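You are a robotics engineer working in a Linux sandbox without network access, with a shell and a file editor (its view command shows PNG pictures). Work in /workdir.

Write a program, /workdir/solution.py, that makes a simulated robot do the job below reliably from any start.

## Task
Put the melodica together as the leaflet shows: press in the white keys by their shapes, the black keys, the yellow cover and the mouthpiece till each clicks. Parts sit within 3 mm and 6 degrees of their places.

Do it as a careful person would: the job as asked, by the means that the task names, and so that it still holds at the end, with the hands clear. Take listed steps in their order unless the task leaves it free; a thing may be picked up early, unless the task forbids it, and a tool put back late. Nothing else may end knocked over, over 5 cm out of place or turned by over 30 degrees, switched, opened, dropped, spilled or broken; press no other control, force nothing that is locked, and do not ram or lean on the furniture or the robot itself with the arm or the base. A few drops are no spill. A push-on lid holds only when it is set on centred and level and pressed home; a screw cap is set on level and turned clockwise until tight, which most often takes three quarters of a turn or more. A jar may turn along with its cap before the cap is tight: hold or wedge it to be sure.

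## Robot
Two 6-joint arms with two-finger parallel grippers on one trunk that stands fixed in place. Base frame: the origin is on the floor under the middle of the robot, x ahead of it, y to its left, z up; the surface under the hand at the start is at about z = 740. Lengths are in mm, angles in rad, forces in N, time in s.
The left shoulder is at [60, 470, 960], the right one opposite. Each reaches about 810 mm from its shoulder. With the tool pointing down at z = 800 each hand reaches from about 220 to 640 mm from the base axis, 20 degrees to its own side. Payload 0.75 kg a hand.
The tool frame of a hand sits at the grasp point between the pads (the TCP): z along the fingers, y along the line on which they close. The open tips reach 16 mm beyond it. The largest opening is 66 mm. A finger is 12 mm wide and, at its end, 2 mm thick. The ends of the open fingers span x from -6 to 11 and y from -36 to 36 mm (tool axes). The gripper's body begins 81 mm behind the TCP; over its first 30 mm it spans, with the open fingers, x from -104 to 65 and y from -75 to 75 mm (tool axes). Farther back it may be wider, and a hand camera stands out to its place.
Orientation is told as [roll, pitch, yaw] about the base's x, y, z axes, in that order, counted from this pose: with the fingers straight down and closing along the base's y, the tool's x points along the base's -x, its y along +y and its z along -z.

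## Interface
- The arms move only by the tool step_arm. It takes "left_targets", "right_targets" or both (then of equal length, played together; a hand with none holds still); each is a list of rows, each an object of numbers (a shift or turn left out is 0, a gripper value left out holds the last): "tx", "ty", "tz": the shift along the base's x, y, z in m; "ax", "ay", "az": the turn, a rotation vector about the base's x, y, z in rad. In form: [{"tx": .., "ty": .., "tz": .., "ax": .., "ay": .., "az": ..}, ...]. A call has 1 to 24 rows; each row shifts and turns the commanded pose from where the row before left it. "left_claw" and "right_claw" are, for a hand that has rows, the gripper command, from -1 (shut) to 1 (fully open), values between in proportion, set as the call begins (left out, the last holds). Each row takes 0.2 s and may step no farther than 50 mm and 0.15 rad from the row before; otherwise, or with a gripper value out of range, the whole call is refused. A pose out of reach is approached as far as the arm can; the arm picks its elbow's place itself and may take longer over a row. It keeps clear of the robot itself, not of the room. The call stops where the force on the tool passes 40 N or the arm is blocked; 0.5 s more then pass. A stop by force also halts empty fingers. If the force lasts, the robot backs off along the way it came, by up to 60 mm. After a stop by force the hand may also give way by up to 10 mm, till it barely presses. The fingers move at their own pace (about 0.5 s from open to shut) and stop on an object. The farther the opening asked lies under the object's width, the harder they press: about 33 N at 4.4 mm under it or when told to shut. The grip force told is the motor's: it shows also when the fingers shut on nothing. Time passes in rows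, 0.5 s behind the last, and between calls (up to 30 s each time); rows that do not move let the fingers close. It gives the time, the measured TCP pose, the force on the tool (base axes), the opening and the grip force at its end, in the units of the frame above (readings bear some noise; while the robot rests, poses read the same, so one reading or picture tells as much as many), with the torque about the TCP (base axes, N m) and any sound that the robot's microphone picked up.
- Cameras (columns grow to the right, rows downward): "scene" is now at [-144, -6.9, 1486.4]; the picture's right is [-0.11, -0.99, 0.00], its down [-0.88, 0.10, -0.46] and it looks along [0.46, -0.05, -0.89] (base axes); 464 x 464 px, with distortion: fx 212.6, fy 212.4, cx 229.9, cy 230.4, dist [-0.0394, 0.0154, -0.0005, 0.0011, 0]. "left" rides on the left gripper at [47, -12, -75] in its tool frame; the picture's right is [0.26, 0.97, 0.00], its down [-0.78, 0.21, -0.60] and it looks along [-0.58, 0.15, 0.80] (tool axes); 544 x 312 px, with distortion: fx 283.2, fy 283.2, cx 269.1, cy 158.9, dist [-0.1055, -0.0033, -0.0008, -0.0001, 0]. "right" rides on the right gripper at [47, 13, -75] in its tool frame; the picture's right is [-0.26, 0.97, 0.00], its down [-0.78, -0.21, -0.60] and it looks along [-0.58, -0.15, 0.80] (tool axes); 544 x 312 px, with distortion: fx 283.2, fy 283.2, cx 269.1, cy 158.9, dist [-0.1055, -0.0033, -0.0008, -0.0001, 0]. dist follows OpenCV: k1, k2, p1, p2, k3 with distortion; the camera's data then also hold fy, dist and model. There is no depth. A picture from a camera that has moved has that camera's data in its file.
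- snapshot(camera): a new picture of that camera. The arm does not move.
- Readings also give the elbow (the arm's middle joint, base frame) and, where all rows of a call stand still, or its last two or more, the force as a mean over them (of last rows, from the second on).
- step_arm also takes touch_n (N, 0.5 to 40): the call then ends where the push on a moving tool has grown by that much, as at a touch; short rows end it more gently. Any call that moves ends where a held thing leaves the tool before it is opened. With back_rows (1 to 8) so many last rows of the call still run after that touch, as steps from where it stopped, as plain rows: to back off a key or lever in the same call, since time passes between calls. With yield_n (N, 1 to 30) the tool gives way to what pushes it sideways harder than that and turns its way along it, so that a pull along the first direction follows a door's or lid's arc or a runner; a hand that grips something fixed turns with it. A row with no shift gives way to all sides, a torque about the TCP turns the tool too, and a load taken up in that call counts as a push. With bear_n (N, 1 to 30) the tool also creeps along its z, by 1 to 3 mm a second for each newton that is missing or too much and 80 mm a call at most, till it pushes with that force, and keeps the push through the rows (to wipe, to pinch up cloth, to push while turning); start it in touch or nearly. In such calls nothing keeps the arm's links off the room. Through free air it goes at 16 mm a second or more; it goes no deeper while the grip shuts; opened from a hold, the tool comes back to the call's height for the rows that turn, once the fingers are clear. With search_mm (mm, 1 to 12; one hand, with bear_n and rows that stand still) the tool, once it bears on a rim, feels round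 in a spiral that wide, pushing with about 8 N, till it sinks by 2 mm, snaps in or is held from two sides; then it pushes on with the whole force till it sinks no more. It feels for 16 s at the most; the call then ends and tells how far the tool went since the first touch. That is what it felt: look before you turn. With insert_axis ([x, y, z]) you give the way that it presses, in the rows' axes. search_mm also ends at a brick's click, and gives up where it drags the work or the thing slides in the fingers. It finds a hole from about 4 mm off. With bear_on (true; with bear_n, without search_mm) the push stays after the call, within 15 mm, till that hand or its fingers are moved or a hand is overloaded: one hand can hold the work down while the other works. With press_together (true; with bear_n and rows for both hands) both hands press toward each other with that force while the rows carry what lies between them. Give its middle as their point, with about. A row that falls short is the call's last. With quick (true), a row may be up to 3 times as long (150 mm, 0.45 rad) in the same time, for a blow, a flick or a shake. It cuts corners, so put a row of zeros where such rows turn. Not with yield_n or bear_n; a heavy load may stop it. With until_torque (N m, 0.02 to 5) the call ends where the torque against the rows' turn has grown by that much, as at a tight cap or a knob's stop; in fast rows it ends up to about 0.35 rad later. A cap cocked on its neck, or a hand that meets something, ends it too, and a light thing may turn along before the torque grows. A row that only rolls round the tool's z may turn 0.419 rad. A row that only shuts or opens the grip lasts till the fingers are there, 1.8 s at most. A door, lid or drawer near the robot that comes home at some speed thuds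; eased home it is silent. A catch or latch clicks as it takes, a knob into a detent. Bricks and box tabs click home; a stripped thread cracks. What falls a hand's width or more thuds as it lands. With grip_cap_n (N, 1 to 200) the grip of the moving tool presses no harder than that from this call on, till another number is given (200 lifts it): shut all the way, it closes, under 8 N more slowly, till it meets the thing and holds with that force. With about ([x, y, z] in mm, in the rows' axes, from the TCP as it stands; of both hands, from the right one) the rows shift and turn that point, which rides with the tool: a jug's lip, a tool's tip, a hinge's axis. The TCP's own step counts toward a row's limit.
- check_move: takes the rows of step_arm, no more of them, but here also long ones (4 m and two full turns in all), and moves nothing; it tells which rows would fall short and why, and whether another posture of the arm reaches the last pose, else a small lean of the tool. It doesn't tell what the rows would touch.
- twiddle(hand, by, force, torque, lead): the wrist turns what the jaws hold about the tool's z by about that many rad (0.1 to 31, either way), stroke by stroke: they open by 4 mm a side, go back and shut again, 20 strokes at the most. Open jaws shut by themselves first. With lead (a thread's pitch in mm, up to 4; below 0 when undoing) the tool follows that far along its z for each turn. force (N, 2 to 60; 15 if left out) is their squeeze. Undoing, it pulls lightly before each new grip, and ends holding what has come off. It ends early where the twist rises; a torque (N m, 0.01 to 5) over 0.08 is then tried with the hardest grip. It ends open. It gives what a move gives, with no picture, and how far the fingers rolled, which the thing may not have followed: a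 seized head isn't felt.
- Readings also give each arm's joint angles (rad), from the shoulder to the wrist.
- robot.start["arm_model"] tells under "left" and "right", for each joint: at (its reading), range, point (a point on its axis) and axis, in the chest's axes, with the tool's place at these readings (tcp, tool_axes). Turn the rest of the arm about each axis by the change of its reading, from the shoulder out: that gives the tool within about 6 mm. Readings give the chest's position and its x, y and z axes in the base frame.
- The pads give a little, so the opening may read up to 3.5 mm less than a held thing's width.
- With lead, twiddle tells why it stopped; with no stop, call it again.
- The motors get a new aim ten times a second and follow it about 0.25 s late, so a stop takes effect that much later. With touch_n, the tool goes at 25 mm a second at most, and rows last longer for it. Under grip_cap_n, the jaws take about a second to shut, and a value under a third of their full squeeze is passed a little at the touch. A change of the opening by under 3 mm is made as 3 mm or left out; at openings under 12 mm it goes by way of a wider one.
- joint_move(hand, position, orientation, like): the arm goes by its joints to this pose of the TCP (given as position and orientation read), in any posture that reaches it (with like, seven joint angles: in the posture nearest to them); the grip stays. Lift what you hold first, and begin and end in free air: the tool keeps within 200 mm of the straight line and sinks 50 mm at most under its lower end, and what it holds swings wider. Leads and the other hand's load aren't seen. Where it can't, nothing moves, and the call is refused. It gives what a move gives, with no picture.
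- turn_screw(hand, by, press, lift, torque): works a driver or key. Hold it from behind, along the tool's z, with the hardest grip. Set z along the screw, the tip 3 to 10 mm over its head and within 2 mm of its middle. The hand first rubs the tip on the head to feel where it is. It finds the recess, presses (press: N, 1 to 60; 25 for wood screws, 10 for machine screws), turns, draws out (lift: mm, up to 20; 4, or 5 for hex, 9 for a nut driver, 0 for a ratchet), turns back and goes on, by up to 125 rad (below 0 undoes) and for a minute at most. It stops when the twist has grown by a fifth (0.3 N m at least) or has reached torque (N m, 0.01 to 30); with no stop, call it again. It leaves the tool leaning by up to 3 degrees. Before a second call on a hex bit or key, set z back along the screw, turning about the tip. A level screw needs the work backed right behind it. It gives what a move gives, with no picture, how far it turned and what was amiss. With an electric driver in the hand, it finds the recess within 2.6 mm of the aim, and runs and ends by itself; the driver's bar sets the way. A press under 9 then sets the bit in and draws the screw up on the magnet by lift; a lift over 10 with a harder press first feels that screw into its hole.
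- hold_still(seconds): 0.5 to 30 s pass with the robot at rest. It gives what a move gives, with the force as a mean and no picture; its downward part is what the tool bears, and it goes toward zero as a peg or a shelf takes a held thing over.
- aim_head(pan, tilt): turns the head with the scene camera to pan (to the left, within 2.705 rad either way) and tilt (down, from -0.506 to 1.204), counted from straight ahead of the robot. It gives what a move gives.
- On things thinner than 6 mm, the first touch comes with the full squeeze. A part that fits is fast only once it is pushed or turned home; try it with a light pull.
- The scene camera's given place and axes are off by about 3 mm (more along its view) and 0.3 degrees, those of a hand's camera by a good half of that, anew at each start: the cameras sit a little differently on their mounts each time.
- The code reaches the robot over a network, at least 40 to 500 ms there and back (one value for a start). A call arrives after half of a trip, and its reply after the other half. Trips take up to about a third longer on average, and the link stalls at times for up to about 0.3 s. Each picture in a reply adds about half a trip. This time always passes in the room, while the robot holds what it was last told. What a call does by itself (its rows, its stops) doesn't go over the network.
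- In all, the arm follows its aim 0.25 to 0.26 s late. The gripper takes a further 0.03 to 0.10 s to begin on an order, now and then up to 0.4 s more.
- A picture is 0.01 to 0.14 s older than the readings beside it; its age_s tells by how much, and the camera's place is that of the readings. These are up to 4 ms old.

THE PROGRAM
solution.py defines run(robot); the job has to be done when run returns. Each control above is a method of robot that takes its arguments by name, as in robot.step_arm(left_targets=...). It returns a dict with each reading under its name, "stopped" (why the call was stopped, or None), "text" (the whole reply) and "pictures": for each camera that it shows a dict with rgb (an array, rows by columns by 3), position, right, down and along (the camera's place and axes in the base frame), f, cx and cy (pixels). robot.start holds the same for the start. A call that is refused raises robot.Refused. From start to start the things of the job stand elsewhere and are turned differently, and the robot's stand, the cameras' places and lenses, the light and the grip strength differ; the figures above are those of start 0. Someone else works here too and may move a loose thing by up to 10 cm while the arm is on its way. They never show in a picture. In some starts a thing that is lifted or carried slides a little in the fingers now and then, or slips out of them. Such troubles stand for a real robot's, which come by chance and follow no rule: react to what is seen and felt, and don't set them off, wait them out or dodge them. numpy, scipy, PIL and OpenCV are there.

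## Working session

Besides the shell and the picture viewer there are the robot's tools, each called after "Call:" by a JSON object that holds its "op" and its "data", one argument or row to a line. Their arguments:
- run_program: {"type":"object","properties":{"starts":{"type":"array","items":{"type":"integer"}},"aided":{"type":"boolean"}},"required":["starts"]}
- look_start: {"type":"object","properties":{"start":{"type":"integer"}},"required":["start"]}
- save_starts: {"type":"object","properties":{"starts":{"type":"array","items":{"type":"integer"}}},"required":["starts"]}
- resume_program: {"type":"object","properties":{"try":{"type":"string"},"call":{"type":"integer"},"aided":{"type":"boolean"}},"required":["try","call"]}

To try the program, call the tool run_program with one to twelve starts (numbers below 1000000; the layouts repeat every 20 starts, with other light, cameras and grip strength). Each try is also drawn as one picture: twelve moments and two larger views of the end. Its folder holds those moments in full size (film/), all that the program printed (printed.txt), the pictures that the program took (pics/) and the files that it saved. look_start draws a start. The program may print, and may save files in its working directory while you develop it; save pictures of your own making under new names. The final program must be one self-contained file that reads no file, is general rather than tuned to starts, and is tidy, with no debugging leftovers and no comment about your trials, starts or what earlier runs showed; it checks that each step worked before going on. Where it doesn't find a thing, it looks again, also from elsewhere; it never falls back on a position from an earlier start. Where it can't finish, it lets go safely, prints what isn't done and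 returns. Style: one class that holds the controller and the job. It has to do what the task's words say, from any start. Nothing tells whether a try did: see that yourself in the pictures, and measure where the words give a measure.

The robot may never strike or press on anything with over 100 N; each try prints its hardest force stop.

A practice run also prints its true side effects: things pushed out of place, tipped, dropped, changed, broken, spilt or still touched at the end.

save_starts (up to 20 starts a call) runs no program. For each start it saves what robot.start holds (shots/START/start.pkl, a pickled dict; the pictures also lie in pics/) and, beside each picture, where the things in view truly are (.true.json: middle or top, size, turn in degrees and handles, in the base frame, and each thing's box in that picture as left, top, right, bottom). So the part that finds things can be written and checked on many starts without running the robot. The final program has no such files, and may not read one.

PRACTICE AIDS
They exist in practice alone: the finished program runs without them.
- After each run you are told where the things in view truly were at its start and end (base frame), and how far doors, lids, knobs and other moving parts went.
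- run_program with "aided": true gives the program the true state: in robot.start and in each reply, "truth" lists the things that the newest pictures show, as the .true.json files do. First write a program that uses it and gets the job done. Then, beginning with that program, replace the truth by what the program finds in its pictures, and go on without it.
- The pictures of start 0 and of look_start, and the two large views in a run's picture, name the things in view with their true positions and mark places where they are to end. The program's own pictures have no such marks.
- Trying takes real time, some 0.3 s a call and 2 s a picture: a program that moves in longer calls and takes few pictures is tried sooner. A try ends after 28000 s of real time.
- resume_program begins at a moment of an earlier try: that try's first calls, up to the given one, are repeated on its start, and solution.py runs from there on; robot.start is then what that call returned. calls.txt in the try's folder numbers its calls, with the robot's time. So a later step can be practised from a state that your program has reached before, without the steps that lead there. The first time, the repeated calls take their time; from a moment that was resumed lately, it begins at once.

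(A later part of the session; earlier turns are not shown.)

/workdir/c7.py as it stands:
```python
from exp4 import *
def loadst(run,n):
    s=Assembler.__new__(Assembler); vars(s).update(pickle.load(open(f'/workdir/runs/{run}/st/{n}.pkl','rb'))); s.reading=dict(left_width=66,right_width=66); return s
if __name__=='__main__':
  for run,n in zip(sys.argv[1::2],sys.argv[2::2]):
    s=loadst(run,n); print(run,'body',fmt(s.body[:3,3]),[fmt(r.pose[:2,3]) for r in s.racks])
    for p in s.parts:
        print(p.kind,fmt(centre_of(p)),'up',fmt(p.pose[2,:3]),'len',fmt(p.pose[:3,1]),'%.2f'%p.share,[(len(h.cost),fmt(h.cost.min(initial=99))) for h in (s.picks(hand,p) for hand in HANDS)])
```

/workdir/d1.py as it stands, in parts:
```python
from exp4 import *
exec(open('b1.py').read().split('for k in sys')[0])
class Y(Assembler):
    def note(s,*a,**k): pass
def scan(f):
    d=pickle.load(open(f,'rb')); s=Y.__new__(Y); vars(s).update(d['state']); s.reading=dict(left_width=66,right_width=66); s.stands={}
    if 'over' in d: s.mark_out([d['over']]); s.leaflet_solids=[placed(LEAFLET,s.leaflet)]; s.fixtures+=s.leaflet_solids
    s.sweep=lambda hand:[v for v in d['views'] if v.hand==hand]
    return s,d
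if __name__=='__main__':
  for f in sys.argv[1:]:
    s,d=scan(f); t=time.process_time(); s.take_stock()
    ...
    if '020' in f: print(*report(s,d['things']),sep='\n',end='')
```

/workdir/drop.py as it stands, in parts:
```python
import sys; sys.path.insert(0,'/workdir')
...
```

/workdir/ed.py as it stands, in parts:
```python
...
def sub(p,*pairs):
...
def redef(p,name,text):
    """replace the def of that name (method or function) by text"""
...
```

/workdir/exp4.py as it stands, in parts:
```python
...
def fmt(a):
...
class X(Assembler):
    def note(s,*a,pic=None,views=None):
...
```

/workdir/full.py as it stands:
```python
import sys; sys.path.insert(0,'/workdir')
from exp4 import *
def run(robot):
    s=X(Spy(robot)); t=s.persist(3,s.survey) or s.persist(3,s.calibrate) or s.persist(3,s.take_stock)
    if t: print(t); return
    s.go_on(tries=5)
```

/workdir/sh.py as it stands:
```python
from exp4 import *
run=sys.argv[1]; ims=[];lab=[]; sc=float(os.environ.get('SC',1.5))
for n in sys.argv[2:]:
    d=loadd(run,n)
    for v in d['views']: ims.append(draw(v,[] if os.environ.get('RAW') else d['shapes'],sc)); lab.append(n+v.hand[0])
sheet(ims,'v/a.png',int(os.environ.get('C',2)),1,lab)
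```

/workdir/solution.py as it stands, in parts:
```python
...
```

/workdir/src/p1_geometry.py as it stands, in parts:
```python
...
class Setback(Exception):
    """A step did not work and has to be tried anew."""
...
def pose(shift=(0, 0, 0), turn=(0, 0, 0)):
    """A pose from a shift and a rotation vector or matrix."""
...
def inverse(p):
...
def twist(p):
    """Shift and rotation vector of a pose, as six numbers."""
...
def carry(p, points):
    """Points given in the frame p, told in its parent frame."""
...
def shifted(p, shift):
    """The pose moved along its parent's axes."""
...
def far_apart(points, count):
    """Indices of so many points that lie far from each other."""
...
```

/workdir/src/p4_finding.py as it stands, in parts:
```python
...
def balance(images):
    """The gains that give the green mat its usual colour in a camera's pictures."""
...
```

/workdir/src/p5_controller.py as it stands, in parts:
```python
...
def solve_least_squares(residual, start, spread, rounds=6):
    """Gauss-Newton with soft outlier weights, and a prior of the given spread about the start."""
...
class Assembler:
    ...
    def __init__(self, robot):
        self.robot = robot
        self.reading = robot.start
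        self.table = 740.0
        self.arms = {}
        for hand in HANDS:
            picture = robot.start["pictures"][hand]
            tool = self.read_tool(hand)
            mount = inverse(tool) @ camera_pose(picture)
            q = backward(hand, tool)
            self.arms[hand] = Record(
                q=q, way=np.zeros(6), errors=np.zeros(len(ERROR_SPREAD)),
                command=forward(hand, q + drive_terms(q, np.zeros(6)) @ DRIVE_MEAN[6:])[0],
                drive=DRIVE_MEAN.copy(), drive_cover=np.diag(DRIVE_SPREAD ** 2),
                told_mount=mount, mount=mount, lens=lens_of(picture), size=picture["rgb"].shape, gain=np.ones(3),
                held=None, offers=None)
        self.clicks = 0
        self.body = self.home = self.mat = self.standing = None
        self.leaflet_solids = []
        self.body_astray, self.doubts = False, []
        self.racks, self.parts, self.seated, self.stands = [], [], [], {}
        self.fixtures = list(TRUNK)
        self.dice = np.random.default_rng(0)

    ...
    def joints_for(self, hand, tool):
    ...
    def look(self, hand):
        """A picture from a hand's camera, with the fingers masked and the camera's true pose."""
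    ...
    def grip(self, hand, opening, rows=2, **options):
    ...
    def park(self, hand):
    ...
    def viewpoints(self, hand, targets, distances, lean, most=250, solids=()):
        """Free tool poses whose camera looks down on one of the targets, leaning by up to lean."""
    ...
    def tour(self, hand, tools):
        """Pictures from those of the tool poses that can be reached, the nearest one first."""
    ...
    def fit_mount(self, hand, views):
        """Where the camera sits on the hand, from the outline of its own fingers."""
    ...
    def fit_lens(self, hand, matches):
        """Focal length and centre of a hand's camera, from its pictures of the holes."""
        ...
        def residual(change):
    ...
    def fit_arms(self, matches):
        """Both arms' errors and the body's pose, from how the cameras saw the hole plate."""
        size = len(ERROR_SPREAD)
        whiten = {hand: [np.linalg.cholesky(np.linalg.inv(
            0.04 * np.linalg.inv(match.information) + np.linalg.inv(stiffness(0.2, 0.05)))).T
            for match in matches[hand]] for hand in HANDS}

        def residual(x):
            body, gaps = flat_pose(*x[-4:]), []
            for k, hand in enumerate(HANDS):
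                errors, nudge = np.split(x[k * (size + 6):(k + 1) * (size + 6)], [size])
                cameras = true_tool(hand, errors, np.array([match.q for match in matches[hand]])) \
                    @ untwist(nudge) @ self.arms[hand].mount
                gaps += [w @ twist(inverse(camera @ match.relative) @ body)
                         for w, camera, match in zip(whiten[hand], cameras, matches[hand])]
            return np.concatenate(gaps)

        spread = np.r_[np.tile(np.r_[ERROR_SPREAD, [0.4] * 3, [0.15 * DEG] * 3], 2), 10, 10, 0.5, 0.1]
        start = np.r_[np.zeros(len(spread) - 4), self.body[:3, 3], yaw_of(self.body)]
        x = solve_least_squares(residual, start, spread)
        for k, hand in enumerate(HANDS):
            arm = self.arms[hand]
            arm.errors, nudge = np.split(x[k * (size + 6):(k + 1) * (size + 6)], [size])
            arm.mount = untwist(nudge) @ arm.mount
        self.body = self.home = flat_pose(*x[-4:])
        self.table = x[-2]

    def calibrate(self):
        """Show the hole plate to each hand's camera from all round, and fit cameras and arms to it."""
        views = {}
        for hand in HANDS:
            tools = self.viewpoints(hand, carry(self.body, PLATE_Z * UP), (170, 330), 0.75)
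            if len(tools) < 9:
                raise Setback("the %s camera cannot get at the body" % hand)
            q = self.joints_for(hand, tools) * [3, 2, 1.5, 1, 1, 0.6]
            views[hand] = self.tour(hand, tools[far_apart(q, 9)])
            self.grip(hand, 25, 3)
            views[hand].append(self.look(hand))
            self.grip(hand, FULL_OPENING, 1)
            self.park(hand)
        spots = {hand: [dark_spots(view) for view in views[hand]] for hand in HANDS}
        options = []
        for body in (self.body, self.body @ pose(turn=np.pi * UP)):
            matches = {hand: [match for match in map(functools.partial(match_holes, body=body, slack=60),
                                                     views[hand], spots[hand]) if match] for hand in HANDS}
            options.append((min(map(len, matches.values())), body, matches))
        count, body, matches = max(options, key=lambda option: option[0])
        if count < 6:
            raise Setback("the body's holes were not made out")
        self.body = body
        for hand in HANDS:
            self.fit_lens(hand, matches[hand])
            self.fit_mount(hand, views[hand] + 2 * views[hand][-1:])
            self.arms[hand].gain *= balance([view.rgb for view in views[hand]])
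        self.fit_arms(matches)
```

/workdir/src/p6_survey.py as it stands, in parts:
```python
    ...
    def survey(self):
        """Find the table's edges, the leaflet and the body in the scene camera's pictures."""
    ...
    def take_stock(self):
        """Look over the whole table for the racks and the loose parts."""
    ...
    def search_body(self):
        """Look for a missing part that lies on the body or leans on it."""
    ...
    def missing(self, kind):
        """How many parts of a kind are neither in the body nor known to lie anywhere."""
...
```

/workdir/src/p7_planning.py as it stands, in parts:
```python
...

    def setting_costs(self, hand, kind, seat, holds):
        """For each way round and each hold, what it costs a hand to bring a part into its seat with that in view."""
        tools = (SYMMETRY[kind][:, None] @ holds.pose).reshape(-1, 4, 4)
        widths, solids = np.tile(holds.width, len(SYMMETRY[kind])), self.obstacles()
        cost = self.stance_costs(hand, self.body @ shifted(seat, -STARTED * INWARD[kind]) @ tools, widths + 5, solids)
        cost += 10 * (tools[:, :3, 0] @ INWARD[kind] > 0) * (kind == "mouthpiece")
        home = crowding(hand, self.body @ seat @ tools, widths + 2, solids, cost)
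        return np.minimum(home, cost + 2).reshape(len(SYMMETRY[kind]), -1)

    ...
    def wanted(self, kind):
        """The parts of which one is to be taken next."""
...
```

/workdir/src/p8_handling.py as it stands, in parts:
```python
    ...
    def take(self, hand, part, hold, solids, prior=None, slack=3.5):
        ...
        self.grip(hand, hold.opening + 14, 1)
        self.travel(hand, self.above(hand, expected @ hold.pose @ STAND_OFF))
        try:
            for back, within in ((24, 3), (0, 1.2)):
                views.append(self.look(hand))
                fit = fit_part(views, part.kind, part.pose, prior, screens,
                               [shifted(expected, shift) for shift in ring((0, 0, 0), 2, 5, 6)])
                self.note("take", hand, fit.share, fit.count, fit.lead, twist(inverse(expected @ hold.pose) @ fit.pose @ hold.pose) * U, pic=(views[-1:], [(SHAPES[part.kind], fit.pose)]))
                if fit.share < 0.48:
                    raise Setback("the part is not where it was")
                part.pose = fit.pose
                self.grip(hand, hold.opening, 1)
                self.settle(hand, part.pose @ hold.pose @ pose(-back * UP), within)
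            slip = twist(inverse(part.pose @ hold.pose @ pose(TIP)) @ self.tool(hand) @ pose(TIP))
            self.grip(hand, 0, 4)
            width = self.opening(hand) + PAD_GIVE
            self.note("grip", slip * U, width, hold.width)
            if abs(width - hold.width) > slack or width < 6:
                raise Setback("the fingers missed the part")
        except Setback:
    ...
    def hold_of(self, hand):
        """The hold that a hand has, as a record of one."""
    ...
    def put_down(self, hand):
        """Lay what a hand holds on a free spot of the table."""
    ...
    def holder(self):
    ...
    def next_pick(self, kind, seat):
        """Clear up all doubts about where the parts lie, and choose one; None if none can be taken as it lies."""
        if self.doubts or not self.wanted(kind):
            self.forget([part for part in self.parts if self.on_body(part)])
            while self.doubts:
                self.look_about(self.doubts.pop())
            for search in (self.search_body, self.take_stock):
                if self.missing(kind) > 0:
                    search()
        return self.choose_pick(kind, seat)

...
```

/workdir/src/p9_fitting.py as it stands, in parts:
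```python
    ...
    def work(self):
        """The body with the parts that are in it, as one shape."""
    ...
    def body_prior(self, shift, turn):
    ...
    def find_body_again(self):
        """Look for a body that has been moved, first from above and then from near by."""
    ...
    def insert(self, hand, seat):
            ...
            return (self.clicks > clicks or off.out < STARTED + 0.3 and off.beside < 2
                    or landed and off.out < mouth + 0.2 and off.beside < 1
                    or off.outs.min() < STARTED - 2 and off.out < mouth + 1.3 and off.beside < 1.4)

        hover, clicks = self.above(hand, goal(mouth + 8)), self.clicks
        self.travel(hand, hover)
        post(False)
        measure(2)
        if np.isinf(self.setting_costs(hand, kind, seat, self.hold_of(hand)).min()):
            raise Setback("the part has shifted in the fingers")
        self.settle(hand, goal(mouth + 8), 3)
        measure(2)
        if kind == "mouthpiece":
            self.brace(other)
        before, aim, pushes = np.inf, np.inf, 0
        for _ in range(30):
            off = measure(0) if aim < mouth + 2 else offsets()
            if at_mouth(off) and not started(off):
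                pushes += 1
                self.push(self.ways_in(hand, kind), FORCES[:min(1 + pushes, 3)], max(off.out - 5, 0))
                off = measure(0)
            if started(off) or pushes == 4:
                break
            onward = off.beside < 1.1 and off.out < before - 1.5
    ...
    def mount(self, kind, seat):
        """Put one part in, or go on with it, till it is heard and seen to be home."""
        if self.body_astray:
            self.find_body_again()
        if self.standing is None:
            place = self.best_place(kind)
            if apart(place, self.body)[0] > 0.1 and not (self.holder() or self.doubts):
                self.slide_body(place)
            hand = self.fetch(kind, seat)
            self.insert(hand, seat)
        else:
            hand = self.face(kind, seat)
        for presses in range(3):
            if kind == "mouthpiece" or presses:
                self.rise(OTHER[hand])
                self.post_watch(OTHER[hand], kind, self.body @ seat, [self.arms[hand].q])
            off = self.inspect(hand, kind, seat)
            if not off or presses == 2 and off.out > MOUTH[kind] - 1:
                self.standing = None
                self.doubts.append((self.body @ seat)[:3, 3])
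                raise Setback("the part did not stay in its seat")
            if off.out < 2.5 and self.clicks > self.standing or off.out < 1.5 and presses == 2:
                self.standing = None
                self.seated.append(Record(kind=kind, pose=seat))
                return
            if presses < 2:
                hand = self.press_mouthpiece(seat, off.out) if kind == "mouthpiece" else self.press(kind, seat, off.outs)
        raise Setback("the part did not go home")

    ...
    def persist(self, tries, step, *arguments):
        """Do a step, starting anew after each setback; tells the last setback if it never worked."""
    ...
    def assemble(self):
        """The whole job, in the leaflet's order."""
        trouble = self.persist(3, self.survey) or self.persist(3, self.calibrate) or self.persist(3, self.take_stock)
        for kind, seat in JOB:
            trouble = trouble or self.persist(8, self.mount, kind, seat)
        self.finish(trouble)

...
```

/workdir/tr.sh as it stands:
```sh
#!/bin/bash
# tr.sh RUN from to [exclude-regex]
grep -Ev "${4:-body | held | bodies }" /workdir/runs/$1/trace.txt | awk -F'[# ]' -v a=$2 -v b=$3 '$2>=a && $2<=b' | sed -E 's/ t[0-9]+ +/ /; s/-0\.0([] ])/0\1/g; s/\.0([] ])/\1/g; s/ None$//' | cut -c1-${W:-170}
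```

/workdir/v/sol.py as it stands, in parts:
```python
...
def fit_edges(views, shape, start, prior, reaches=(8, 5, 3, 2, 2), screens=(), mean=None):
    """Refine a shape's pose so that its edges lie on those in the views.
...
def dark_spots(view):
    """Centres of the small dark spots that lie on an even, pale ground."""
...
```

View /workdir/v/a.png

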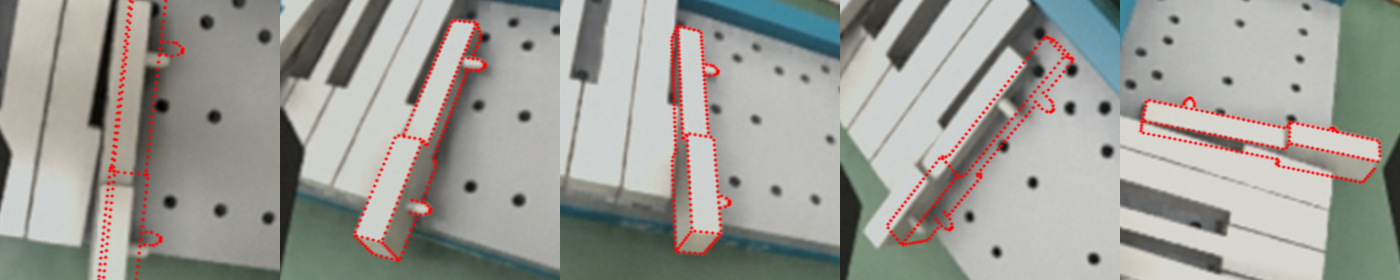

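```bash
cd /workdir; python - <<'EOF'
from d1 import *
s,d=scan('runs/030_start13/scan597.pkl')
for v in d['views']:
    f=fit_edges([v],s.work(),s.body,reaches=(14,9,5,3,2),**s.body_prior(4,2)); print(v.hand,fmt(f.share),fmt(twist(inverse(s.body)@f.pose)*U))
print([(t['centre'],t['yaw']) for t in d['things'] if 'body' in t['name']])
EOF
./tr.sh 030_start13 555 600 xx | cut -c1-150; ./tr.sh 030_start12 170 195 "bod"; ./tr.sh 030_start12 377 402 "bod";  ./tr.sh 030_start13 125 153 "bod"
```

```text
left 0.82 [-0.1 -0.4 0.4 -0.0 0.0 0.1]
left 0.81 [-0.1 -0.3 0.4 -0.0 0.0 0.1]
left 0.83 [0.7 0.2 0.5 -0.0 0.1 0.1]
left 0.81 [-0.2 -0.6 0.1 -0.0 0.1 -0.0]
right 0.72 [-0.2 -0.6 0.4 -0.0 0.0 0.1]
right 0.82 [0.1 -0.9 -0.0 -0.0 0.0 0.1]
right 0.82 [-4.5 -5.7 0.4 -0.0 0.0 0.7]
right 0.13 [-2.3 0.2 0.5 -0.0 0.1 -2.1]
[([497.0, -35.0, 758.0], -85.0), ([496.0, -35.0, 758.0], -85.0), ([495.0, -32.0, 758.0], -85.0), ([496.0, -31.0, 758.0], -84.0), ([496.0, -28.0, 758.0], -85.0)]
#555 take right 0.84 243 15.79 [-0.2 -0.6 -0.1 -1.3 -0.2 0.8]
#559 grip [0.3 -0.1 -0.1 0.1 -0.1 -0.2] 9.20 9.40
#561 held right 0.78 47 3.21 [-0.4 0 0 0 -0.5 0.1]
#561 CHAIN right 3.29 ([0 4.1 5.8] [0 0.5 -0.9])
#562 DROP
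#564 SETBACK the part slipped out of the fingers
#564 MARK 4 cpu 85.85
#576 about [479.3 -24.8 754.9] (cover [309.4 -20.1 760.9] 0.64)
#597 search
#597 found (mouthpiece [190.6 -41.9 49] 0.63 0.21)
#172 held right 0.79 58 4.65 [0.4 -0.1 -0.6 -0.3 0.4 0.3]
#175 take left 0.97 57 7.53 [-1.2 0.9 2.9 0 1.8 -0.3]
#178 take left 0.95 119 12.29 [-1.2 0.8 3.2 -0.1 2 -0.3]
#182 grip [-0.8 0.3 0.9 0 -0.1 0.3] 20.40 20.30
#185 held left 0.76 43 5.08 [0 0.1 -0.7 0 -0.4 0]
#185 CHAIN left 9.35 ([-0.1 -49.3 6.9] [0 0.3 -1])
#192 held left 0.88 209 16.21 [0.8 -0.2 -1.6 0.1 -2.2 -0.3]
#192 off [43.4 40.7] 0.90 [0.6 0.6 42 -2.1 -0.2 0.2]
#192 SETBACK the part has shifted in the fingers
#192 MARK 0 cpu 45.89
#192 CHAIN left 16.16 ([0.1 -49.7 5.2] [0 0.3 -1]) ([-2.7 -4.1 2] [0 -0.9 -0.5]) ([0 -25.8 8.7] [0 0.3 -1])
#195 held left 0.69 43 5.49 [-0.1 0.1 -0.1 0 -0.3 0.1]
#377 search
#377 found (L [-5.3 11.2 36.7] 0.88 0.51) (L [-160.3 -30.1 5.9] 0.82 0.42) (M [68.8 114.3 41.3] 0.55 0.22)
#377 PICK L right [475.3 -60 776.5] [0 0.1 -1] 15.08 ([-2.7 4.8 7.3] [0 0.3 1]) ([0 -41.3 10] [0 0.5 -0.9])
#380 take right 0.78 126 9.33 [-0.1 -0.5 0 -0.6 -0.1 0.1]
#383 take right 0.78 260 18.50 [0 -0.4 0 -1.4 -0.2 0.2]
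#386 grip [0.3 -0.1 -0.3 0.3 0.3 -0.1] 14.90 14.85
#388 held right 0.64 81 5.24 [-0.1 -0.1 -1 0 0.8 0.2]
#388 CHAIN right 14.44 ([-2.6 4.5 8.2] [0 0.3 1]) ([0 -41.3 10] [0 0.5 -0.9])
#390 held right 0.76 82 9.77 [-0.1 -0.1 -0.3 -0.1 0.2 0.3]
#393 take left 0.00 0 1.16 [0 0 0 0 0 0]
#395 SETBACK the part is not where it was
#395 MARK 3 cpu 86.02
#395 CHAIN right 14.44 ([-2.5 4.5 8.5] [0 0.3 1]) ([0 -41.3 10] [0 0.5 -0.9])
#397 held right 0.76 84 9.92 [-0.2 -0.1 0.2 -0.1 0 0]
#400 take left 0.00 0 1.16 [0 0 0 0 0 0]
#402 SETBACK the part is not where it was
#402 MARK 3 cpu 86.36
#402 CHAIN right 14.44 ([-2.4 4.3 8.3] [0 0.3 1]) ([0 -41.3 10] [0 0.5 -0.9])
#128 grip [-0.2 -0.3 -1.5 -0.1 -0.3 -0.1] 14.90 14.85
#130 held right 0.84 47 1.98 [-0.6 0 0.4 0 -1 0.1]
#130 CHAIN right 11.09 ([-2.7 31.9 6.5] [0 -0.5 -0.9]) ([0 -49 8.7] [0 0.3 -1])
#132 held right 0.76 47 5.32 [-0.3 -0.1 0.1 0.1 -0.3 -0.3]
#135 take left 0.93 54 10.96 [0.5 -0.1 0.2 -0.1 0.2 0.2]
#138 take left 0.88 116 17.73 [0.6 -0.1 0.1 -0.1 0.1 0.1]
#143 grip [0.5 0.9 0.2 0.1 -0.1 0] 20.30 20.30
#146 held left 0.73 43 7.74 [0.4 0 -0.9 0 0.8 -0.1]
#146 CHAIN left 5.67 ([0 -48.6 7.6] [0 0.2 -1])
#152 held left 0.85 206 14.43 [0.4 -0.1 -1.7 0.2 -2.9 -0.2]
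#152 off [42.2 38.4] 0.80 [0.5 -0.3 40.3 -3 0.3 0.2]
#152 SETBACK the part has shifted in the fingers
#153 MARK 0 cpu 33.58
#153 CHAIN left 16.07 ([0.1 -48.5 5.9] [0 0.3 -1]) ([-2.7 31.3 6] [0 -0.7 -0.7]) ([0 -25.8 8.7] [0 0.3 -1])
```

```bash
cd /workdir; cat > /tmp/e.py <<'EOF'
from ed import *
redef('p5','calibrate','''
    def calibrate(self):
        """Show the hole plate to each hand's camera from all round, and fit cameras and arms to it.

        The hands take two turns each, so that it shows if the body is moved meanwhile.
        """
        self.survey()
        views = {hand: [] for hand in HANDS}
        for (count, opening), hand in itertools.product(((8, FULL_OPENING), (2, 25)), HANDS):
            self.grip(hand, FULL_OPENING, 1)
            tools = self.viewpoints(hand, carry(self.body, PLATE_Z * UP), (170, 330), 0.75)
            views[hand] += self.tour(hand, tools[far_apart(self.joints_for(hand, tools) * [3, 2, 1.5, 1, 1, 0.6], count)])
            if opening < FULL_OPENING:
                self.grip(hand, opening, 3)
                views[hand].append(self.look(hand))
            self.park(hand)
        spots = {hand: [dark_spots(view) for view in views[hand]] for hand in HANDS}
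        options = []
        for body in (self.body, self.body @ pose(turn=np.pi * UP)):
            matches = {hand: [match for match in map(functools.partial(match_holes, body=body, slack=60),
                                                     views[hand], spots[hand]) if match] for hand in HANDS}
            options.append((min(map(len, matches.values())), body, matches))
        count, body, matches = max(options, key=lambda option: option[0])
        self.note("holes", [o[0] for o in options], [[len(m.pixels) for m in ms] for ms in matches.values()])
        if count < 6:
            raise Setback("the body's holes were not made out")
        self.body = body
        for hand in HANDS:
            self.fit_lens(hand, matches[hand])
            self.fit_mount(hand, views[hand] + 2 * views[hand][-1:])
            self.arms[hand].gain *= balance([view.rgb for view in views[hand]])
        self.fit_arms(matches)
''')
sub('p5','''        x = solve_least_squares(residual, start, spread)
''','''        x = solve_least_squares(residual, start, spread)
        self.note("arms", norm(residual(x).reshape(-1, 6), axis=1), np.abs((x - start) / spread)[:-4].max())
        if (norm(residual(x).reshape(-1, 6), axis=1) > 9).sum() > 1 or np.abs((x - start) / spread)[:-4].max() > 4.5:
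            raise Setback("the pictures of the body do not agree")
''')
sub('p8','''                if fit.share < 0.48:
                    raise Setback("the part is not where it was")
                part.pose = fit.pose
''','''                if fit.count > 15 and fit.share < 0.48:
                    raise Setback("the part is not where it was")
                if fit.count > 15:
                    part.pose = fit.pose
''','''            for search in (self.search_body, self.take_stock):
                if self.missing(kind) > 0:
                    search()
''','''            if max(map(self.missing, SHAPES)) > 0:
                self.search_body()
            if not self.wanted(kind):
                self.take_stock()
''')
sub('p7','def setting_costs(self, hand, kind, seat, holds):','def setting_costs(self, hand, kind, seat, holds, out=STARTED):','shifted(seat, -STARTED * INWARD[kind]) @ tools','shifted(seat, -out * INWARD[kind]) @ tools')
sub('p9','if np.isinf(self.setting_costs(hand, kind, seat, self.hold_of(hand)).min()):','if np.isinf(self.setting_costs(hand, kind, seat, self.hold_of(hand), STARTED + 1.2).min()):',
'for _ in range(30):','for _ in range(24):',
'''        if self.body_astray:
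            self.find_body_again()
        if self.standing is None:''','''        self.attempts[len(self.seated)] += 1
        if self.holder() and self.attempts[len(self.seated)] % 2:
            self.put_down(self.holder())
        if self.body_astray:
            self.find_body_again()
        if self.standing is None:''','self.persist(3, self.survey) or self.persist(3, self.calibrate)','self.persist(4, self.calibrate)','self.persist(8, self.mount','self.persist(10, self.mount')
sub('p5','''        self.clicks = 0
''','''        self.clicks, self.attempts = 0, collections.Counter()
''')
EOF
PYTHONPATH=. python /tmp/e.py; sed -i 's/s.persist(3,s.survey) or s.persist(3,s.calibrate)/s.persist(4,s.calibrate)/; s/tries=5/tries=7/' full.py drop.py; cp drop.py solution.py; grep -n "def survey" -A16 src/p6_survey.py | head -20
```

```text
4:    def survey(self):
5-        """Find the table's edges, the leaflet and the body in the scene camera's pictures."""
6-        self.leaflet_solids = []
7-        first = self.overview()
8-        self.mark_out([first])
9-        for hand in HANDS:
10-            self.park(hand)
11-        view = self.overview()
12-        self.mark_out([first, view])
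13-        self.leaflet_solids = [placed(LEAFLET, find_leaflet(view, self.mat))]
14-        self.fixtures += self.leaflet_solids
15-        view.clear[silhouette(view, self.leaflet_solids) > 0] = 0
16-        self.body = find_body(view, self.mat)
17-
18-    def mark_out(self, views):
19-        """Find the table, and keep the arms off the walls beyond its far and right edges."""
20-        self.mat = find_mat(views, self.table)
```

Call:
{"op": "run_program", "data": {
  "starts": [28,32,36,19],
  "aided": true
}}

```text
start 28: the program ran to its end; ended at 2499 s after 1761 calls; force stops 2, the hardest at 40 N; side effects: melodica body on the floor; melodica white on the floor; melodica white on the floor; melodica white on the floor; melodica white on the floor; melodica white on the floor; picture: runs/031_start28/film.png
truly, at the start (base frame, mm): melodica body middle [453.0, -18.0, 758.0], turned -90.0 degrees; white melodica key middle [311.0, -391.0, 758.0], turned -84.0 degrees; white melodica key middle [297.0, -257.0, 758.0], turned -84.0 degrees; white melodica key middle [472.0, -327.0, 759.0], turned 101.0 degrees; white melodica key middle [399.0, -547.0, 750.0], turned 92.0 degrees; white melodica key middle [302.0, -302.0, 758.0], turned -84.0 degrees; white melodica key middle [451.0, -377.0, 758.0], turned -84.0 degrees; white melodica key middle [437.0, -243.0, 758.0], turned -84.0 degrees; white melodica key middle [288.0, -357.0, 758.0], turned -85.0 degrees; white melodica key middle [592.0, -461.0, 750.0], turned -157.0 degrees; white melodica key middle [441.0, -288.0, 758.0], turned -84.0 degrees; black melodica key middle [396.0, 466.0, 745.0], turned 126.0 degrees; black melodica key middle [364.0, 355.0, 745.0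], turned -36.0 degrees; black melodica key middle [435.0, 295.0, 763.0], turned -90.0 degrees; black melodica key middle [460.0, 219.0, 747.0], turned -90.0 degrees; black melodica key middle [646.0, 447.0, 745.0], turned -128.0 degrees
truly, at the end (base frame, mm): melodica body middle [574.0, 1048.0, 27.0], turned -61.0 degrees; white melodica key middle [534.0, 1137.0, 19.0], turned -61.0 degrees; black melodica key middle [550.0, 1059.0, 15.0], turned -61.0 degrees; black melodica key middle [560.0, 1041.0, 15.0], turned -61.0 degrees; black melodica key middle [529.0, 1097.0, 15.0], turned -61.0 degrees; black melodica key middle [591.0, 984.0, 15.0], turned -61.0 degrees; black melodica key middle [571.0, 1022.0, 15.0], turned -61.0 degrees; black melodica key middle [519.0, 1116.0, 15.0], turned -61.0 degrees; mouthpiece middle [518.0, 1192.0, 24.0], turned -12.0 degrees; key rack middle [376.0, -339.0, 748.0], turned -84.0 degrees; key rack middle [483.0, 317.0, 748.0], turned -90.0 degrees; mouthpiece rest middle [317.0, 215.0, 746.0], turned -90.0 degrees; cover rest middle [299.0, -39.0, 747.0], turned -100.0 degrees
Stopped: the body was not found. Not in place: 1 x mouthpiece.

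start 32: the program ran to its end; ended at 3516 s after 2212 calls; force stops 0; side effects: none; picture: runs/031_start32/film.png
truly, at the start (base frame, mm): melodica body middle [466.0, -67.0, 758.0], turned -91.0 degrees; white melodica key middle [332.0, -405.0, 758.0], turned -91.0 degrees; white melodica key middle [335.0, -270.0, 758.0], turned -91.0 degrees; white melodica key middle [522.0, -357.0, 756.0], turned -92.0 degrees; white melodica key middle [332.0, -450.0, 758.0], turned -91.0 degrees; white melodica key middle [334.0, -315.0, 758.0], turned -91.0 degrees; white melodica key middle [492.0, -424.0, 759.0], turned 86.0 degrees; white melodica key middle [475.0, -273.0, 758.0], turned -91.0 degrees; white melodica key middle [333.0, -360.0, 758.0], turned -91.0 degrees; white melodica key middle [432.0, -548.0, 750.0], turned -139.0 degrees; white melodica key middle [474.0, -318.0, 758.0], turned -91.0 degrees; black melodica key middle [491.0, 374.0, 763.0], turned -88.0 degrees; black melodica key middle [492.0, 329.0, 763.0], turned -88.0 degrees; black melodica key middle [354.0, 275.0, 745.0], turned 25.0 degrees; black melodica key middle [385.0, 169.0, 745.0], turned 86.0 degrees; black melodica key middle [587.0, 377.0, 763.0], turned -88.0 degrees
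truly, at the end (base frame, mm): melodica body middle [445.0, -66.0, 758.0], turned -91.0 degrees; white melodica key middle [438.0, -34.0, 766.0], turned -91.0 degrees; white melodica key middle [437.0, -77.0, 766.0], turned -91.0 degrees; white melodica key middle [438.0, -12.0, 766.0], turned -91.0 degrees; white melodica key middle [438.0, 31.0, 766.0], turned -91.0 degrees; white melodica key middle [436.0, -141.0, 766.0], turned -91.0 degrees; white melodica key middle [438.0, -55.0, 766.0], turned -91.0 degrees; white melodica key middle [436.0, -163.0, 765.0], turned -91.0 degrees; white melodica key middle [437.0, -120.0, 766.0], turned -91.0 degrees; white melodica key middle [438.0, 9.0, 766.0], turned -91.0 degrees; white melodica key middle [437.0, -99.0, 766.0], turned -91.0 degrees; black melodica key middle [460.0, -88.0, 770.0], turned -91.0 degrees; black melodica key middle [449.0, -60.0, 790.0], turned 98.0 degrees; black melodica key middle [461.0, -2.0, 770.0], turned -91.0 degrees; black melodica key middle [461.0, 20.0, 770.0], turned -91.0 degrees; black melodica key middle [460.0, -131.0, 770.0], turned -91.0 degrees
Stopped: no black key is within reach. Not in place: 1 x black key, 1 x cover, 1 x mouthpiece.

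start 36: the program ran to its end; ended at 5136 s after 2611 calls; force stops 0; side effects: melodica black on the floor; picture: runs/031_start36/film.png
truly, at the start (base frame, mm): melodica body middle [493.0, -29.0, 758.0], turned 73.0 degrees; white melodica key middle [392.0, -413.0, 758.0], turned -88.0 degrees; white melodica key middle [388.0, -278.0, 758.0], turned -88.0 degrees; white melodica key middle [530.0, -364.0, 758.0], turned -88.0 degrees; white melodica key middle [496.0, -564.0, 750.0], turned 4.0 degrees; white melodica key middle [389.0, -323.0, 758.0], turned -88.0 degrees; white melodica key middle [532.0, -409.0, 758.0], turned -88.0 degrees; white melodica key middle [556.0, -272.0, 758.0], turned -96.0 degrees; white melodica key middle [391.0, -368.0, 758.0], turned -88.0 degrees; white melodica key middle [591.0, -509.0, 751.0], turned -88.0 degrees; white melodica key middle [529.0, -319.0, 758.0], turned -88.0 degrees; black melodica key middle [476.0, 426.0, 745.0], turned -23.0 degrees; black melodica key middle [472.0, 287.0, 763.0], turned -92.0 degrees; black melodica key middle [470.0, 242.0, 763.0], turned -92.0 degrees; black melodica key middle [469.0, 197.0, 763.0], turned -92.0 degrees; black melodica key middle [690.0, 245.0, 745.0], turned -50.0 degrees
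truly, at the end (base frame, mm): melodica body middle [477.0, -43.0, 758.0], turned 73.0 degrees; white melodica key middle [499.0, 6.0, 766.0], turned 74.0 degrees; white melodica key middle [481.0, -56.0, 766.0], turned 73.0 degrees; white melodica key middle [468.0, -97.0, 766.0], turned 73.0 degrees; white melodica key middle [456.0, -138.0, 765.0], turned 74.0 degrees; white melodica key middle [462.0, -118.0, 765.0], turned 73.0 degrees; white melodica key middle [505.0, 27.0, 766.0], turned 73.0 degrees; white melodica key middle [511.0, 47.0, 765.0], turned 73.0 degrees; white melodica key middle [475.0, -77.0, 766.0], turned 73.0 degrees; white melodica key middle [487.0, -35.0, 766.0], turned 73.0 degrees; white melodica key middle [493.0, -15.0, 766.0], turned 73.0 degrees; black melodica key middle [462.0, -39.0, 770.0], turned 73.0 degrees; black melodica key middle [456.0, -60.0, 770.0], turned 73.0 degrees; black melodica key middle [437.0, -122.0, 770.0], turned 73.0 degrees; black melodica key middle [443.0, -101.0, 770.0], turned 73.0 degrees; black melodica key middle [480.0, 23.0, 770.0], turned 73.0 degrees
Stopped: no black key is within reach. Not in place: 1 x black key, 1 x cover, 1 x mouthpiece.

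start 19: the program ran to its end; ended at 2490 s after 1610 calls; force stops 0; side effects: none; picture: runs/031_start19/film.png
truly, at the start (base frame, mm): melodica body middle [452.0, 28.0, 758.0], turned -70.0 degrees; white melodica key middle [292.0, -387.0, 758.0], turned -95.0 degrees; white melodica key middle [322.0, -259.0, 758.0], turned -89.0 degrees; white melodica key middle [435.0, -353.0, 758.0], turned -95.0 degrees; white melodica key middle [369.0, -502.0, 750.0], turned -92.0 degrees; white melodica key middle [299.0, -297.0, 758.0], turned -95.0 degrees; white melodica key middle [431.0, -398.0, 758.0], turned -95.0 degrees; white melodica key middle [454.0, -190.0, 750.0], turned 87.0 degrees; white melodica key middle [296.0, -342.0, 758.0], turned -95.0 degrees; white melodica key middle [614.0, -477.0, 750.0], turned -59.0 degrees; white melodica key middle [439.0, -308.0, 758.0], turned -95.0 degrees; black melodica key middle [310.0, 425.0, 745.0], turned -116.0 degrees; black melodica key middle [426.0, 326.0, 763.0], turned -89.0 degrees; black melodica key middle [427.0, 281.0, 763.0], turned -89.0 degrees; black melodica key middle [428.0, 236.0, 763.0], turned -89.0 degrees; black melodica key middle [538.0, 374.0, 763.0], turned 129.0 degrees
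truly, at the end (base frame, mm): melodica body middle [434.0, 33.0, 758.0], turned -70.0 degrees; white melodica key middle [393.0, 121.0, 766.0], turned -70.0 degrees; white melodica key middle [423.0, 41.0, 766.0], turned -70.0 degrees; white melodica key middle [460.0, -60.0, 765.0], turned -70.0 degrees; white melodica key middle [445.0, -20.0, 766.0], turned -70.0 degrees; white melodica key middle [430.0, 21.0, 766.0], turned -70.0 degrees; white melodica key middle [452.0, -40.0, 765.0], turned -70.0 degrees; white melodica key middle [437.0, 0.0, 765.0], turned -70.0 degrees; white melodica key middle [415.0, 61.0, 766.0], turned -70.0 degrees; white melodica key middle [400.0, 101.0, 766.0], turned -70.0 degrees; white melodica key middle [408.0, 81.0, 765.0], turned -70.0 degrees; black melodica key middle [455.0, 19.0, 770.0], turned -70.0 degrees; black melodica key middle [440.0, 59.0, 770.0], turned -70.0 degrees; black melodica key middle [425.0, 99.0, 770.0], turned -70.0 degrees; black melodica key middle [419.0, 120.0, 770.0], turned -70.0 degrees; black melodica key middle [448.0, 39.0, 770.0], turned -70.0 degrees
Stopped: no black key is within reach. Not in place: 1 x black key, 1 x cover, 1 x mouthpiece.
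```

```bash
cd /workdir; python summ.py 031 | sed 's/<#[0-9]* part slipped out of fingers>//g'; grep -h " arms\| holes" runs/031*/trace.txt | cut -c1-200
```

```text
031_start19 [stock] |0:Lgg..12,(9)12!(1) |1:M<#185 part is not where it was> |1:[about]Mgg[DROP] |1:[about][search]Mggg..7,12! |2:Rg..7,12! |3:Lgg..7,12,12,(9)12! |4:Mg[DROP] |4:[about][search]Mgg.......7,12! |5:Mg...7,12! |6:Rg..7,12! |7:Lg[DROP] |7:[about][search]Lg....7,12,(5)12,17! |8:Mg...7,12! |9:Rg..12,(7)12,17! |10:bg[DROP] |10:[about][search]bg..7,12,(3)12! |11:bg.............7,12! |12:bg....12,17! |13:bg[DROP] |13:[about][search]bgg..7,12,(6)12!(1) |14:bgg..7,(5)12!(1) |15:bgg..7,12,(7)12!(1) |16:[nudge]g<#1166 fingers missed part> |16:[about]<#1179 no black key is within reach> |16:[search][stock]<#1265 no black key is within reach> |16:[search][stock]<#1354 no black key is within reach> |16:[search][stock]<#1440 no black key is within reach> |16:[search][stock]<#1523 no black key is within reach> |16:[search][stock]<#1609 no black key is within reach> |16: #1609 t2480
031_start28 [stock] |0:Lgg..7,12,12,(7)12! |1:Mgg[DROP] |1:[about][search]Mgg..7,12! |2:Rg.7,12! |3:Lgg..7,12,12,(7)12! |4:Mg[DROP] |4:[about][search]Mgg..7,12! |5:Mg...7,12! |6:Rg...7,12! |7:[nudge]g[about]Lggg[DROP] |7:[about][search]Lggg....7,12,(8?0.52)12! |8:Mg..7,12! |9:Rg.7,12,(6)12! |10:bg[DROP] |10:[about][search]bg..12!(1) |11:bg......7,12,(3)12!(1) |12:bgg....7,(4)12! |13:bgg[DROP] |13:[about][search]bgg........................<#1142 part did not find its seat> |13:[about][search]bg......7,(5)12! |14:bgg....7,(4)12! |15:[slide][again]bggg...7,(4)12! |16:[nudge]g[about]bgg[DROP] |16:[about][search][stock]<#1549 no black key is within reach> |16:[search]bg.....7,12,17,(3)12! |17:cg....7,12,......7,12,17,(3)12,17!(1) |18:mg..7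,12,7,12,^17,^23,^30!(-0?0.21)<#1720 part did not stay in its seat> |18:[about]mg<#1747 body is not where it was> |18:<#1757 body was not found> |18:<#1758 body was not found> |18:<#1759 body was not found> |18:<#1760 body was not found> |18:<#1761 body was not found> |18: #1761 t2498
031_start32 [stock] |0:Lgg.7,(6)12! |1:Mg..7,12! |2:Rg[DROP] |2:[about][search]Rg..12! |3:Lg........................<#337 part did not find its seat> |3:gg........................<#418 part did not find its seat> |3:[about][search][nudge]g[about]Lg..7,(6)12! |4:Mg..........7,12! |5:Mg[DROP] |5:[about][search]Mggg.7,12! |6:Rg<#694 fingers missed part> |6:[about]Rg..7,12! |7:Lggg...7,(4)12! |8:Mg[DROP] |8:[about][search]Mggg..7,....7,...12,17,<#943 body is not where it was> |8:[again](11?0.41)<#959 part did not stay in its seat> |8:[about][search]Mggg..7,12! |9:Rgg<#1089 part is not where it was> |9:<#1096 part is not where it was> |9:[about]Rgg..12,(8)12,17! |10:bg..7,(4)12!(2) |11:bg[DROP] |11:[about][search]bgg.7,12! |12:bg..7,12,(6)12! |13:bgg........7,12,(4)12! |14:bgg[DROP] |14:[about][search]bgg..12,(4)12!(1) |15:bgg..7,12,(3)12! |16:[search][stock]<#1694 no black key is within reach> |16:[search][stock]<#1779 no black key is within reach> |16:[search][stock]<#1865 no black key is within reach> |16:[search][stock]<#1952 no black key is within reach> |16:[search][stock]<#2037 no black key is within reach> |16:[search][stock]<#2124 no black key is within reach> |16:[search][stock]<#2211 no black key is within reach> |16: #2211 t3501
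031_start36 [stock] |0:Lg[DROP] |0:[about][search]Lg...7,12,12,(8)12! |1:Mg....7,12! |2:Rg.....7,12,17! |3:Lg[DROP] |3:[about][search]Lgg..7,(5)12! |4:Mg....7,12,17,(4)12! |5:Mgg................7,12,(4)12! |6:Rgg[DROP] |6:[about][search]Rg<#611 fingers missed part> |6:[about][search]Rgg....7,12! |7:Lgg<#720 there is no way for right hand> |7:<#720 there is no way for right hand> |7:[about][search]Lg.......7,12,12,(9)12! |8:Mgg..7,(4)12,17,23! |9:[search][stock]<#956 no white key is within reach> |9:[search]Rgg[DROP] |9:[about]Rgg<#1052 part is not where it was> |9:g..12,(7)12! |10:bgg...7,(2)12! |11:bgg...7,(4)12! |12:bg[DROP] |12:[about][search]bggg...7,(4)12! |13:bgg.....7,(4)12! |14:[nudge]g[about]bgg...7,(5)12! |15:[nudge]g[about]bggg[DROP] |15:[about][search]bggg........................<#1693 part did not find its seat> |15:[about]bgg<#1745 part is not where it was> |15:g<#1767 part is not where it was> |15:[about][search][nudge]g<#1816 fingers missed part> |15:[about][search]bgg<#1883 part is not where it was> |15:[about][search]bgg.....7,(5)12,17!(1) |16:[search][stock]<#2075 no black key is within reach> |16:[search][stock]<#2163 no black key is within reach> |16:[search][stock]b<#2258 part is not where it was> |16:[about][search][stock]<#2353 no black key is within reach> |16:[search][stock]<#2442 no black key is within reach> |16:[search][stock]<#2526 no black key is within reach> |16:[search][stock]<#2610 no black key is within reach> |16: #2610 t5115
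#60 t112 holes (0 11) ((31 31 33 31 26 32 29 32 33 27 22) (31 25 30 31 32 31 27 33 31 32 23))
#60 t112 arms [1.3 1.9 1.9 1.6 4.2 1.8 3.0 2.2 2.7 2.2 1.5 3.2 2.2 1.3 2.4 10.5 1.4 3.3 2.6 2.1 1.6 1.7] 3.21
#60 t106 holes (0 11) ((32 31 30 29 24 33 34 31 28 34 25) (31 34 32 32 33 33 26 33 30 33 27))
#60 t106 arms [5.9 3.2 2.6 6.1 2.4 2.7 2.9 3.2 5.0 4.5 3.5 0.6 2.1 1.4 1.1 1.8 0.5 1.2 1.2 1.0 1.3 1.5] 2.19
#60 t109 holes (0 11) ((34 30 32 32 26 33 33 32 31 29 16) (33 30 25 33 31 34 28 34 32 29 22))
#60 t109 arms [1.0 2.1 0.8 3.2 2.6 1.5 2.2 1.9 1.6 1.2 0.9 1.7 0.7 1.7 2.1 1.5 1.2 0.9 1.7 1.5 1.9 0.6] 2.64
#60 t133 holes (11 0) ((26 29 28 28 26 31 26 27 25 32 26) (31 30 23 27 29 34 31 29 34 30 22))
#60 t133 arms [0.8 1.5 2.4 2.4 1.9 2.6 2.5 1.3 1.2 0.9 1.1 2.5 1.6 1.5 1.1 2.4 3.1 1.0 1.7 1.6 2.2 1.7] 2.18
```

```bash
cd /workdir; W=140 ./tr.sh 031_start28 1700 1745 xx; W=200 ./tr.sh 031_start19 1150 1270 bod; python c7.py 031_start19 $(python summ.py 031_start19 x | grep -o "|16#[0-9]*" | head -1 | cut -d# -f2); python sh.py 031_start28 1720
```

```text
#1700 line 21.83 1.54 19.50
#1701 line 19.09 0.91 13.59
#1704 body 0.76 [0.5 -0.7 0.1 0 0.1 -0.2]
#1704 bodies ((0.74 68) (0.77 298)) [0.1 -0.1 -0.1 0 0 0]
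#1704 held left 0.92 43 11.70 [-0.1 0 -0.1 0 0.2 -0.1]
#1704 off [12.4 12.4] 0.88 [-12.4 -0.3 -0.8 -0.1 0.2 0.2]
#1705 push 7 0 [4.7 -0.4 -1.2] [-2.2 2 -0.1]
#1706 push 12 0 [6.2 1.7 -1.8] [-2.5 2.5 0]
#1708 body 0.75 [-2.4 1.8 -0.2 0 0 0.5]
#1708 bodies ((0.69 73) (0.76 297)) [0.4 0.1 -0.2 0 0 0]
#1708 held left 0.96 38 15.75 [0.2 0 -0.1 0 -2.3 0]
#1708 off [4.4 4.4] 1.08 [-4.4 0.7 -0.3 0.2 -2.2 -0.5]
#1709 push 7 0 [0.2 2.6 -0.1] [0.1 3.2 -0.3]
#1710 push 12 0 [-0.1 3.4 -0.3] [-0.5 3.9 -0.3]
#1711 UPSET stopped in row 6 (left hand): the force on the tool passed its limit at 40 N (the readings are from after the stop); the command
#1711 push 17 0 [0.5 6.2 -0.5] [-1.6 6.9 0.1] stopped in row 6 (left hand): the force on the tool passed its limit at 40 N (the readings are
#1712 UPSET stopped in row 5 (right hand): the force on the tool passed its limit at 40 N (the readings are from after the stop); the comman
#1712 push 23 0 [1.3 8.7 -0.9] [-2.7 8.2 0.3] stopped in row 5 (right hand): the force on the tool passed its limit at 40 N (the readings ar
#1713 UPSET stopped in row 6 (left hand): the arm was blocked; the commanded pose is now the measured one
#1713 push 30 1 [3.4 8.4 -0.7] [-7.7 8 0.8] stopped in row 6 (left hand): the arm was blocked; the commanded pose is now the measured one
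#1720 body 0.54 [-6.8 4.6 -0.1 0 0 0.4]
#1720 bodies ((0.54 289) (0.54 970)) [0.6 0.2 0.5 0 0 0]
#1720 inspect 0.21 104 -0.25 0.11 [0.3 0 0 0 -0.2 0.2]
#1720 SETBACK the part did not stay in its seat
#1720 MARK 18 cpu 221.96
#1732 about [439.7 119.9 754.8] (mouthpiece [445.9 136.5 759] 0.94)
#1732 PICK mouthpiece left [445.9 136.5 759] [0 -0.1 1] 1.15 ([-25 0 -3] [0.5 0 -0.9])
#1735 take left 0.98 75 13.50 [0.8 0 -0.5 0.1 0.1 0.1]
#1738 take left 0.97 152 26.89 [0.7 0 -0.8 0.3 0.2 0]
#1741 grip [-0.3 -0.6 0.4 -0.2 -0.1 -0.2] 17.00 16
#1743 held left 0.88 28 11.17 [-0.8 0 0.8 -0.2 7.4 -0.4]
#1743 CHAIN left 0.70 ([-25.6 0 -3] [0.6 0 -0.8])
#1154 inspect 0.71 90 0.63 0.58 [-0.3 0 0.5 0.4 -0.2 -0.6]
#1154 MARK 16 cpu 151.58
#1154 nudge black left [696 202.7 743.7] 13.35 [1.5 20.1 10.6] [-0.1 -0.5 0.8] [-0.8 -0.4 -0.3] 29.04
#1157 take left 0.96 94 20.03 [0.1 -0.1 0.1 0.7 0.2 0.2]
#1160 take left 0.90 200 44.69 [0 0.2 0.1 0.8 0.8 0.5]
#1163 grip [-0.2 0.1 0 0.1 -0.2 -0.2] 1.00 29.04
#1166 SETBACK the fingers missed the part
#1166 MARK 16 cpu 155.49
#1179 about [696.2 202.5 754.3] (black [771.8 174.7 743.8] 0.95)
#1179 SETBACK no black key is within reach
#1179 MARK 16 cpu 160.36
#1199 search
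#1199 found
#1265 stock
#1265 SETBACK no black key is within reach
#1265 MARK 16 cpu 174.88
031_start19 body [436.8 38.4 739.3] ['[371.7 -343.5]', '[476.8 310.4]']
black [696.0 202.7 743.7] up [1.0 -0.0 -0.0] len [-0.1 1.0 -0.0] 0.98 [(0, '99.00'), (0, '99.00')]
mouthpiece [251.6 252.6 755.1] up [-0.0 0.0 1.0] len [1.0 -0.0 0.0] 0.91 [(170, '0.90'), (0, '99.00')]
cover [269.6 -7.2 756.8] up [0.0 0.0 1.0] len [1.0 -0.0 0.0] 0.81 [(225, '1.02'), (235, '0.96')]
```

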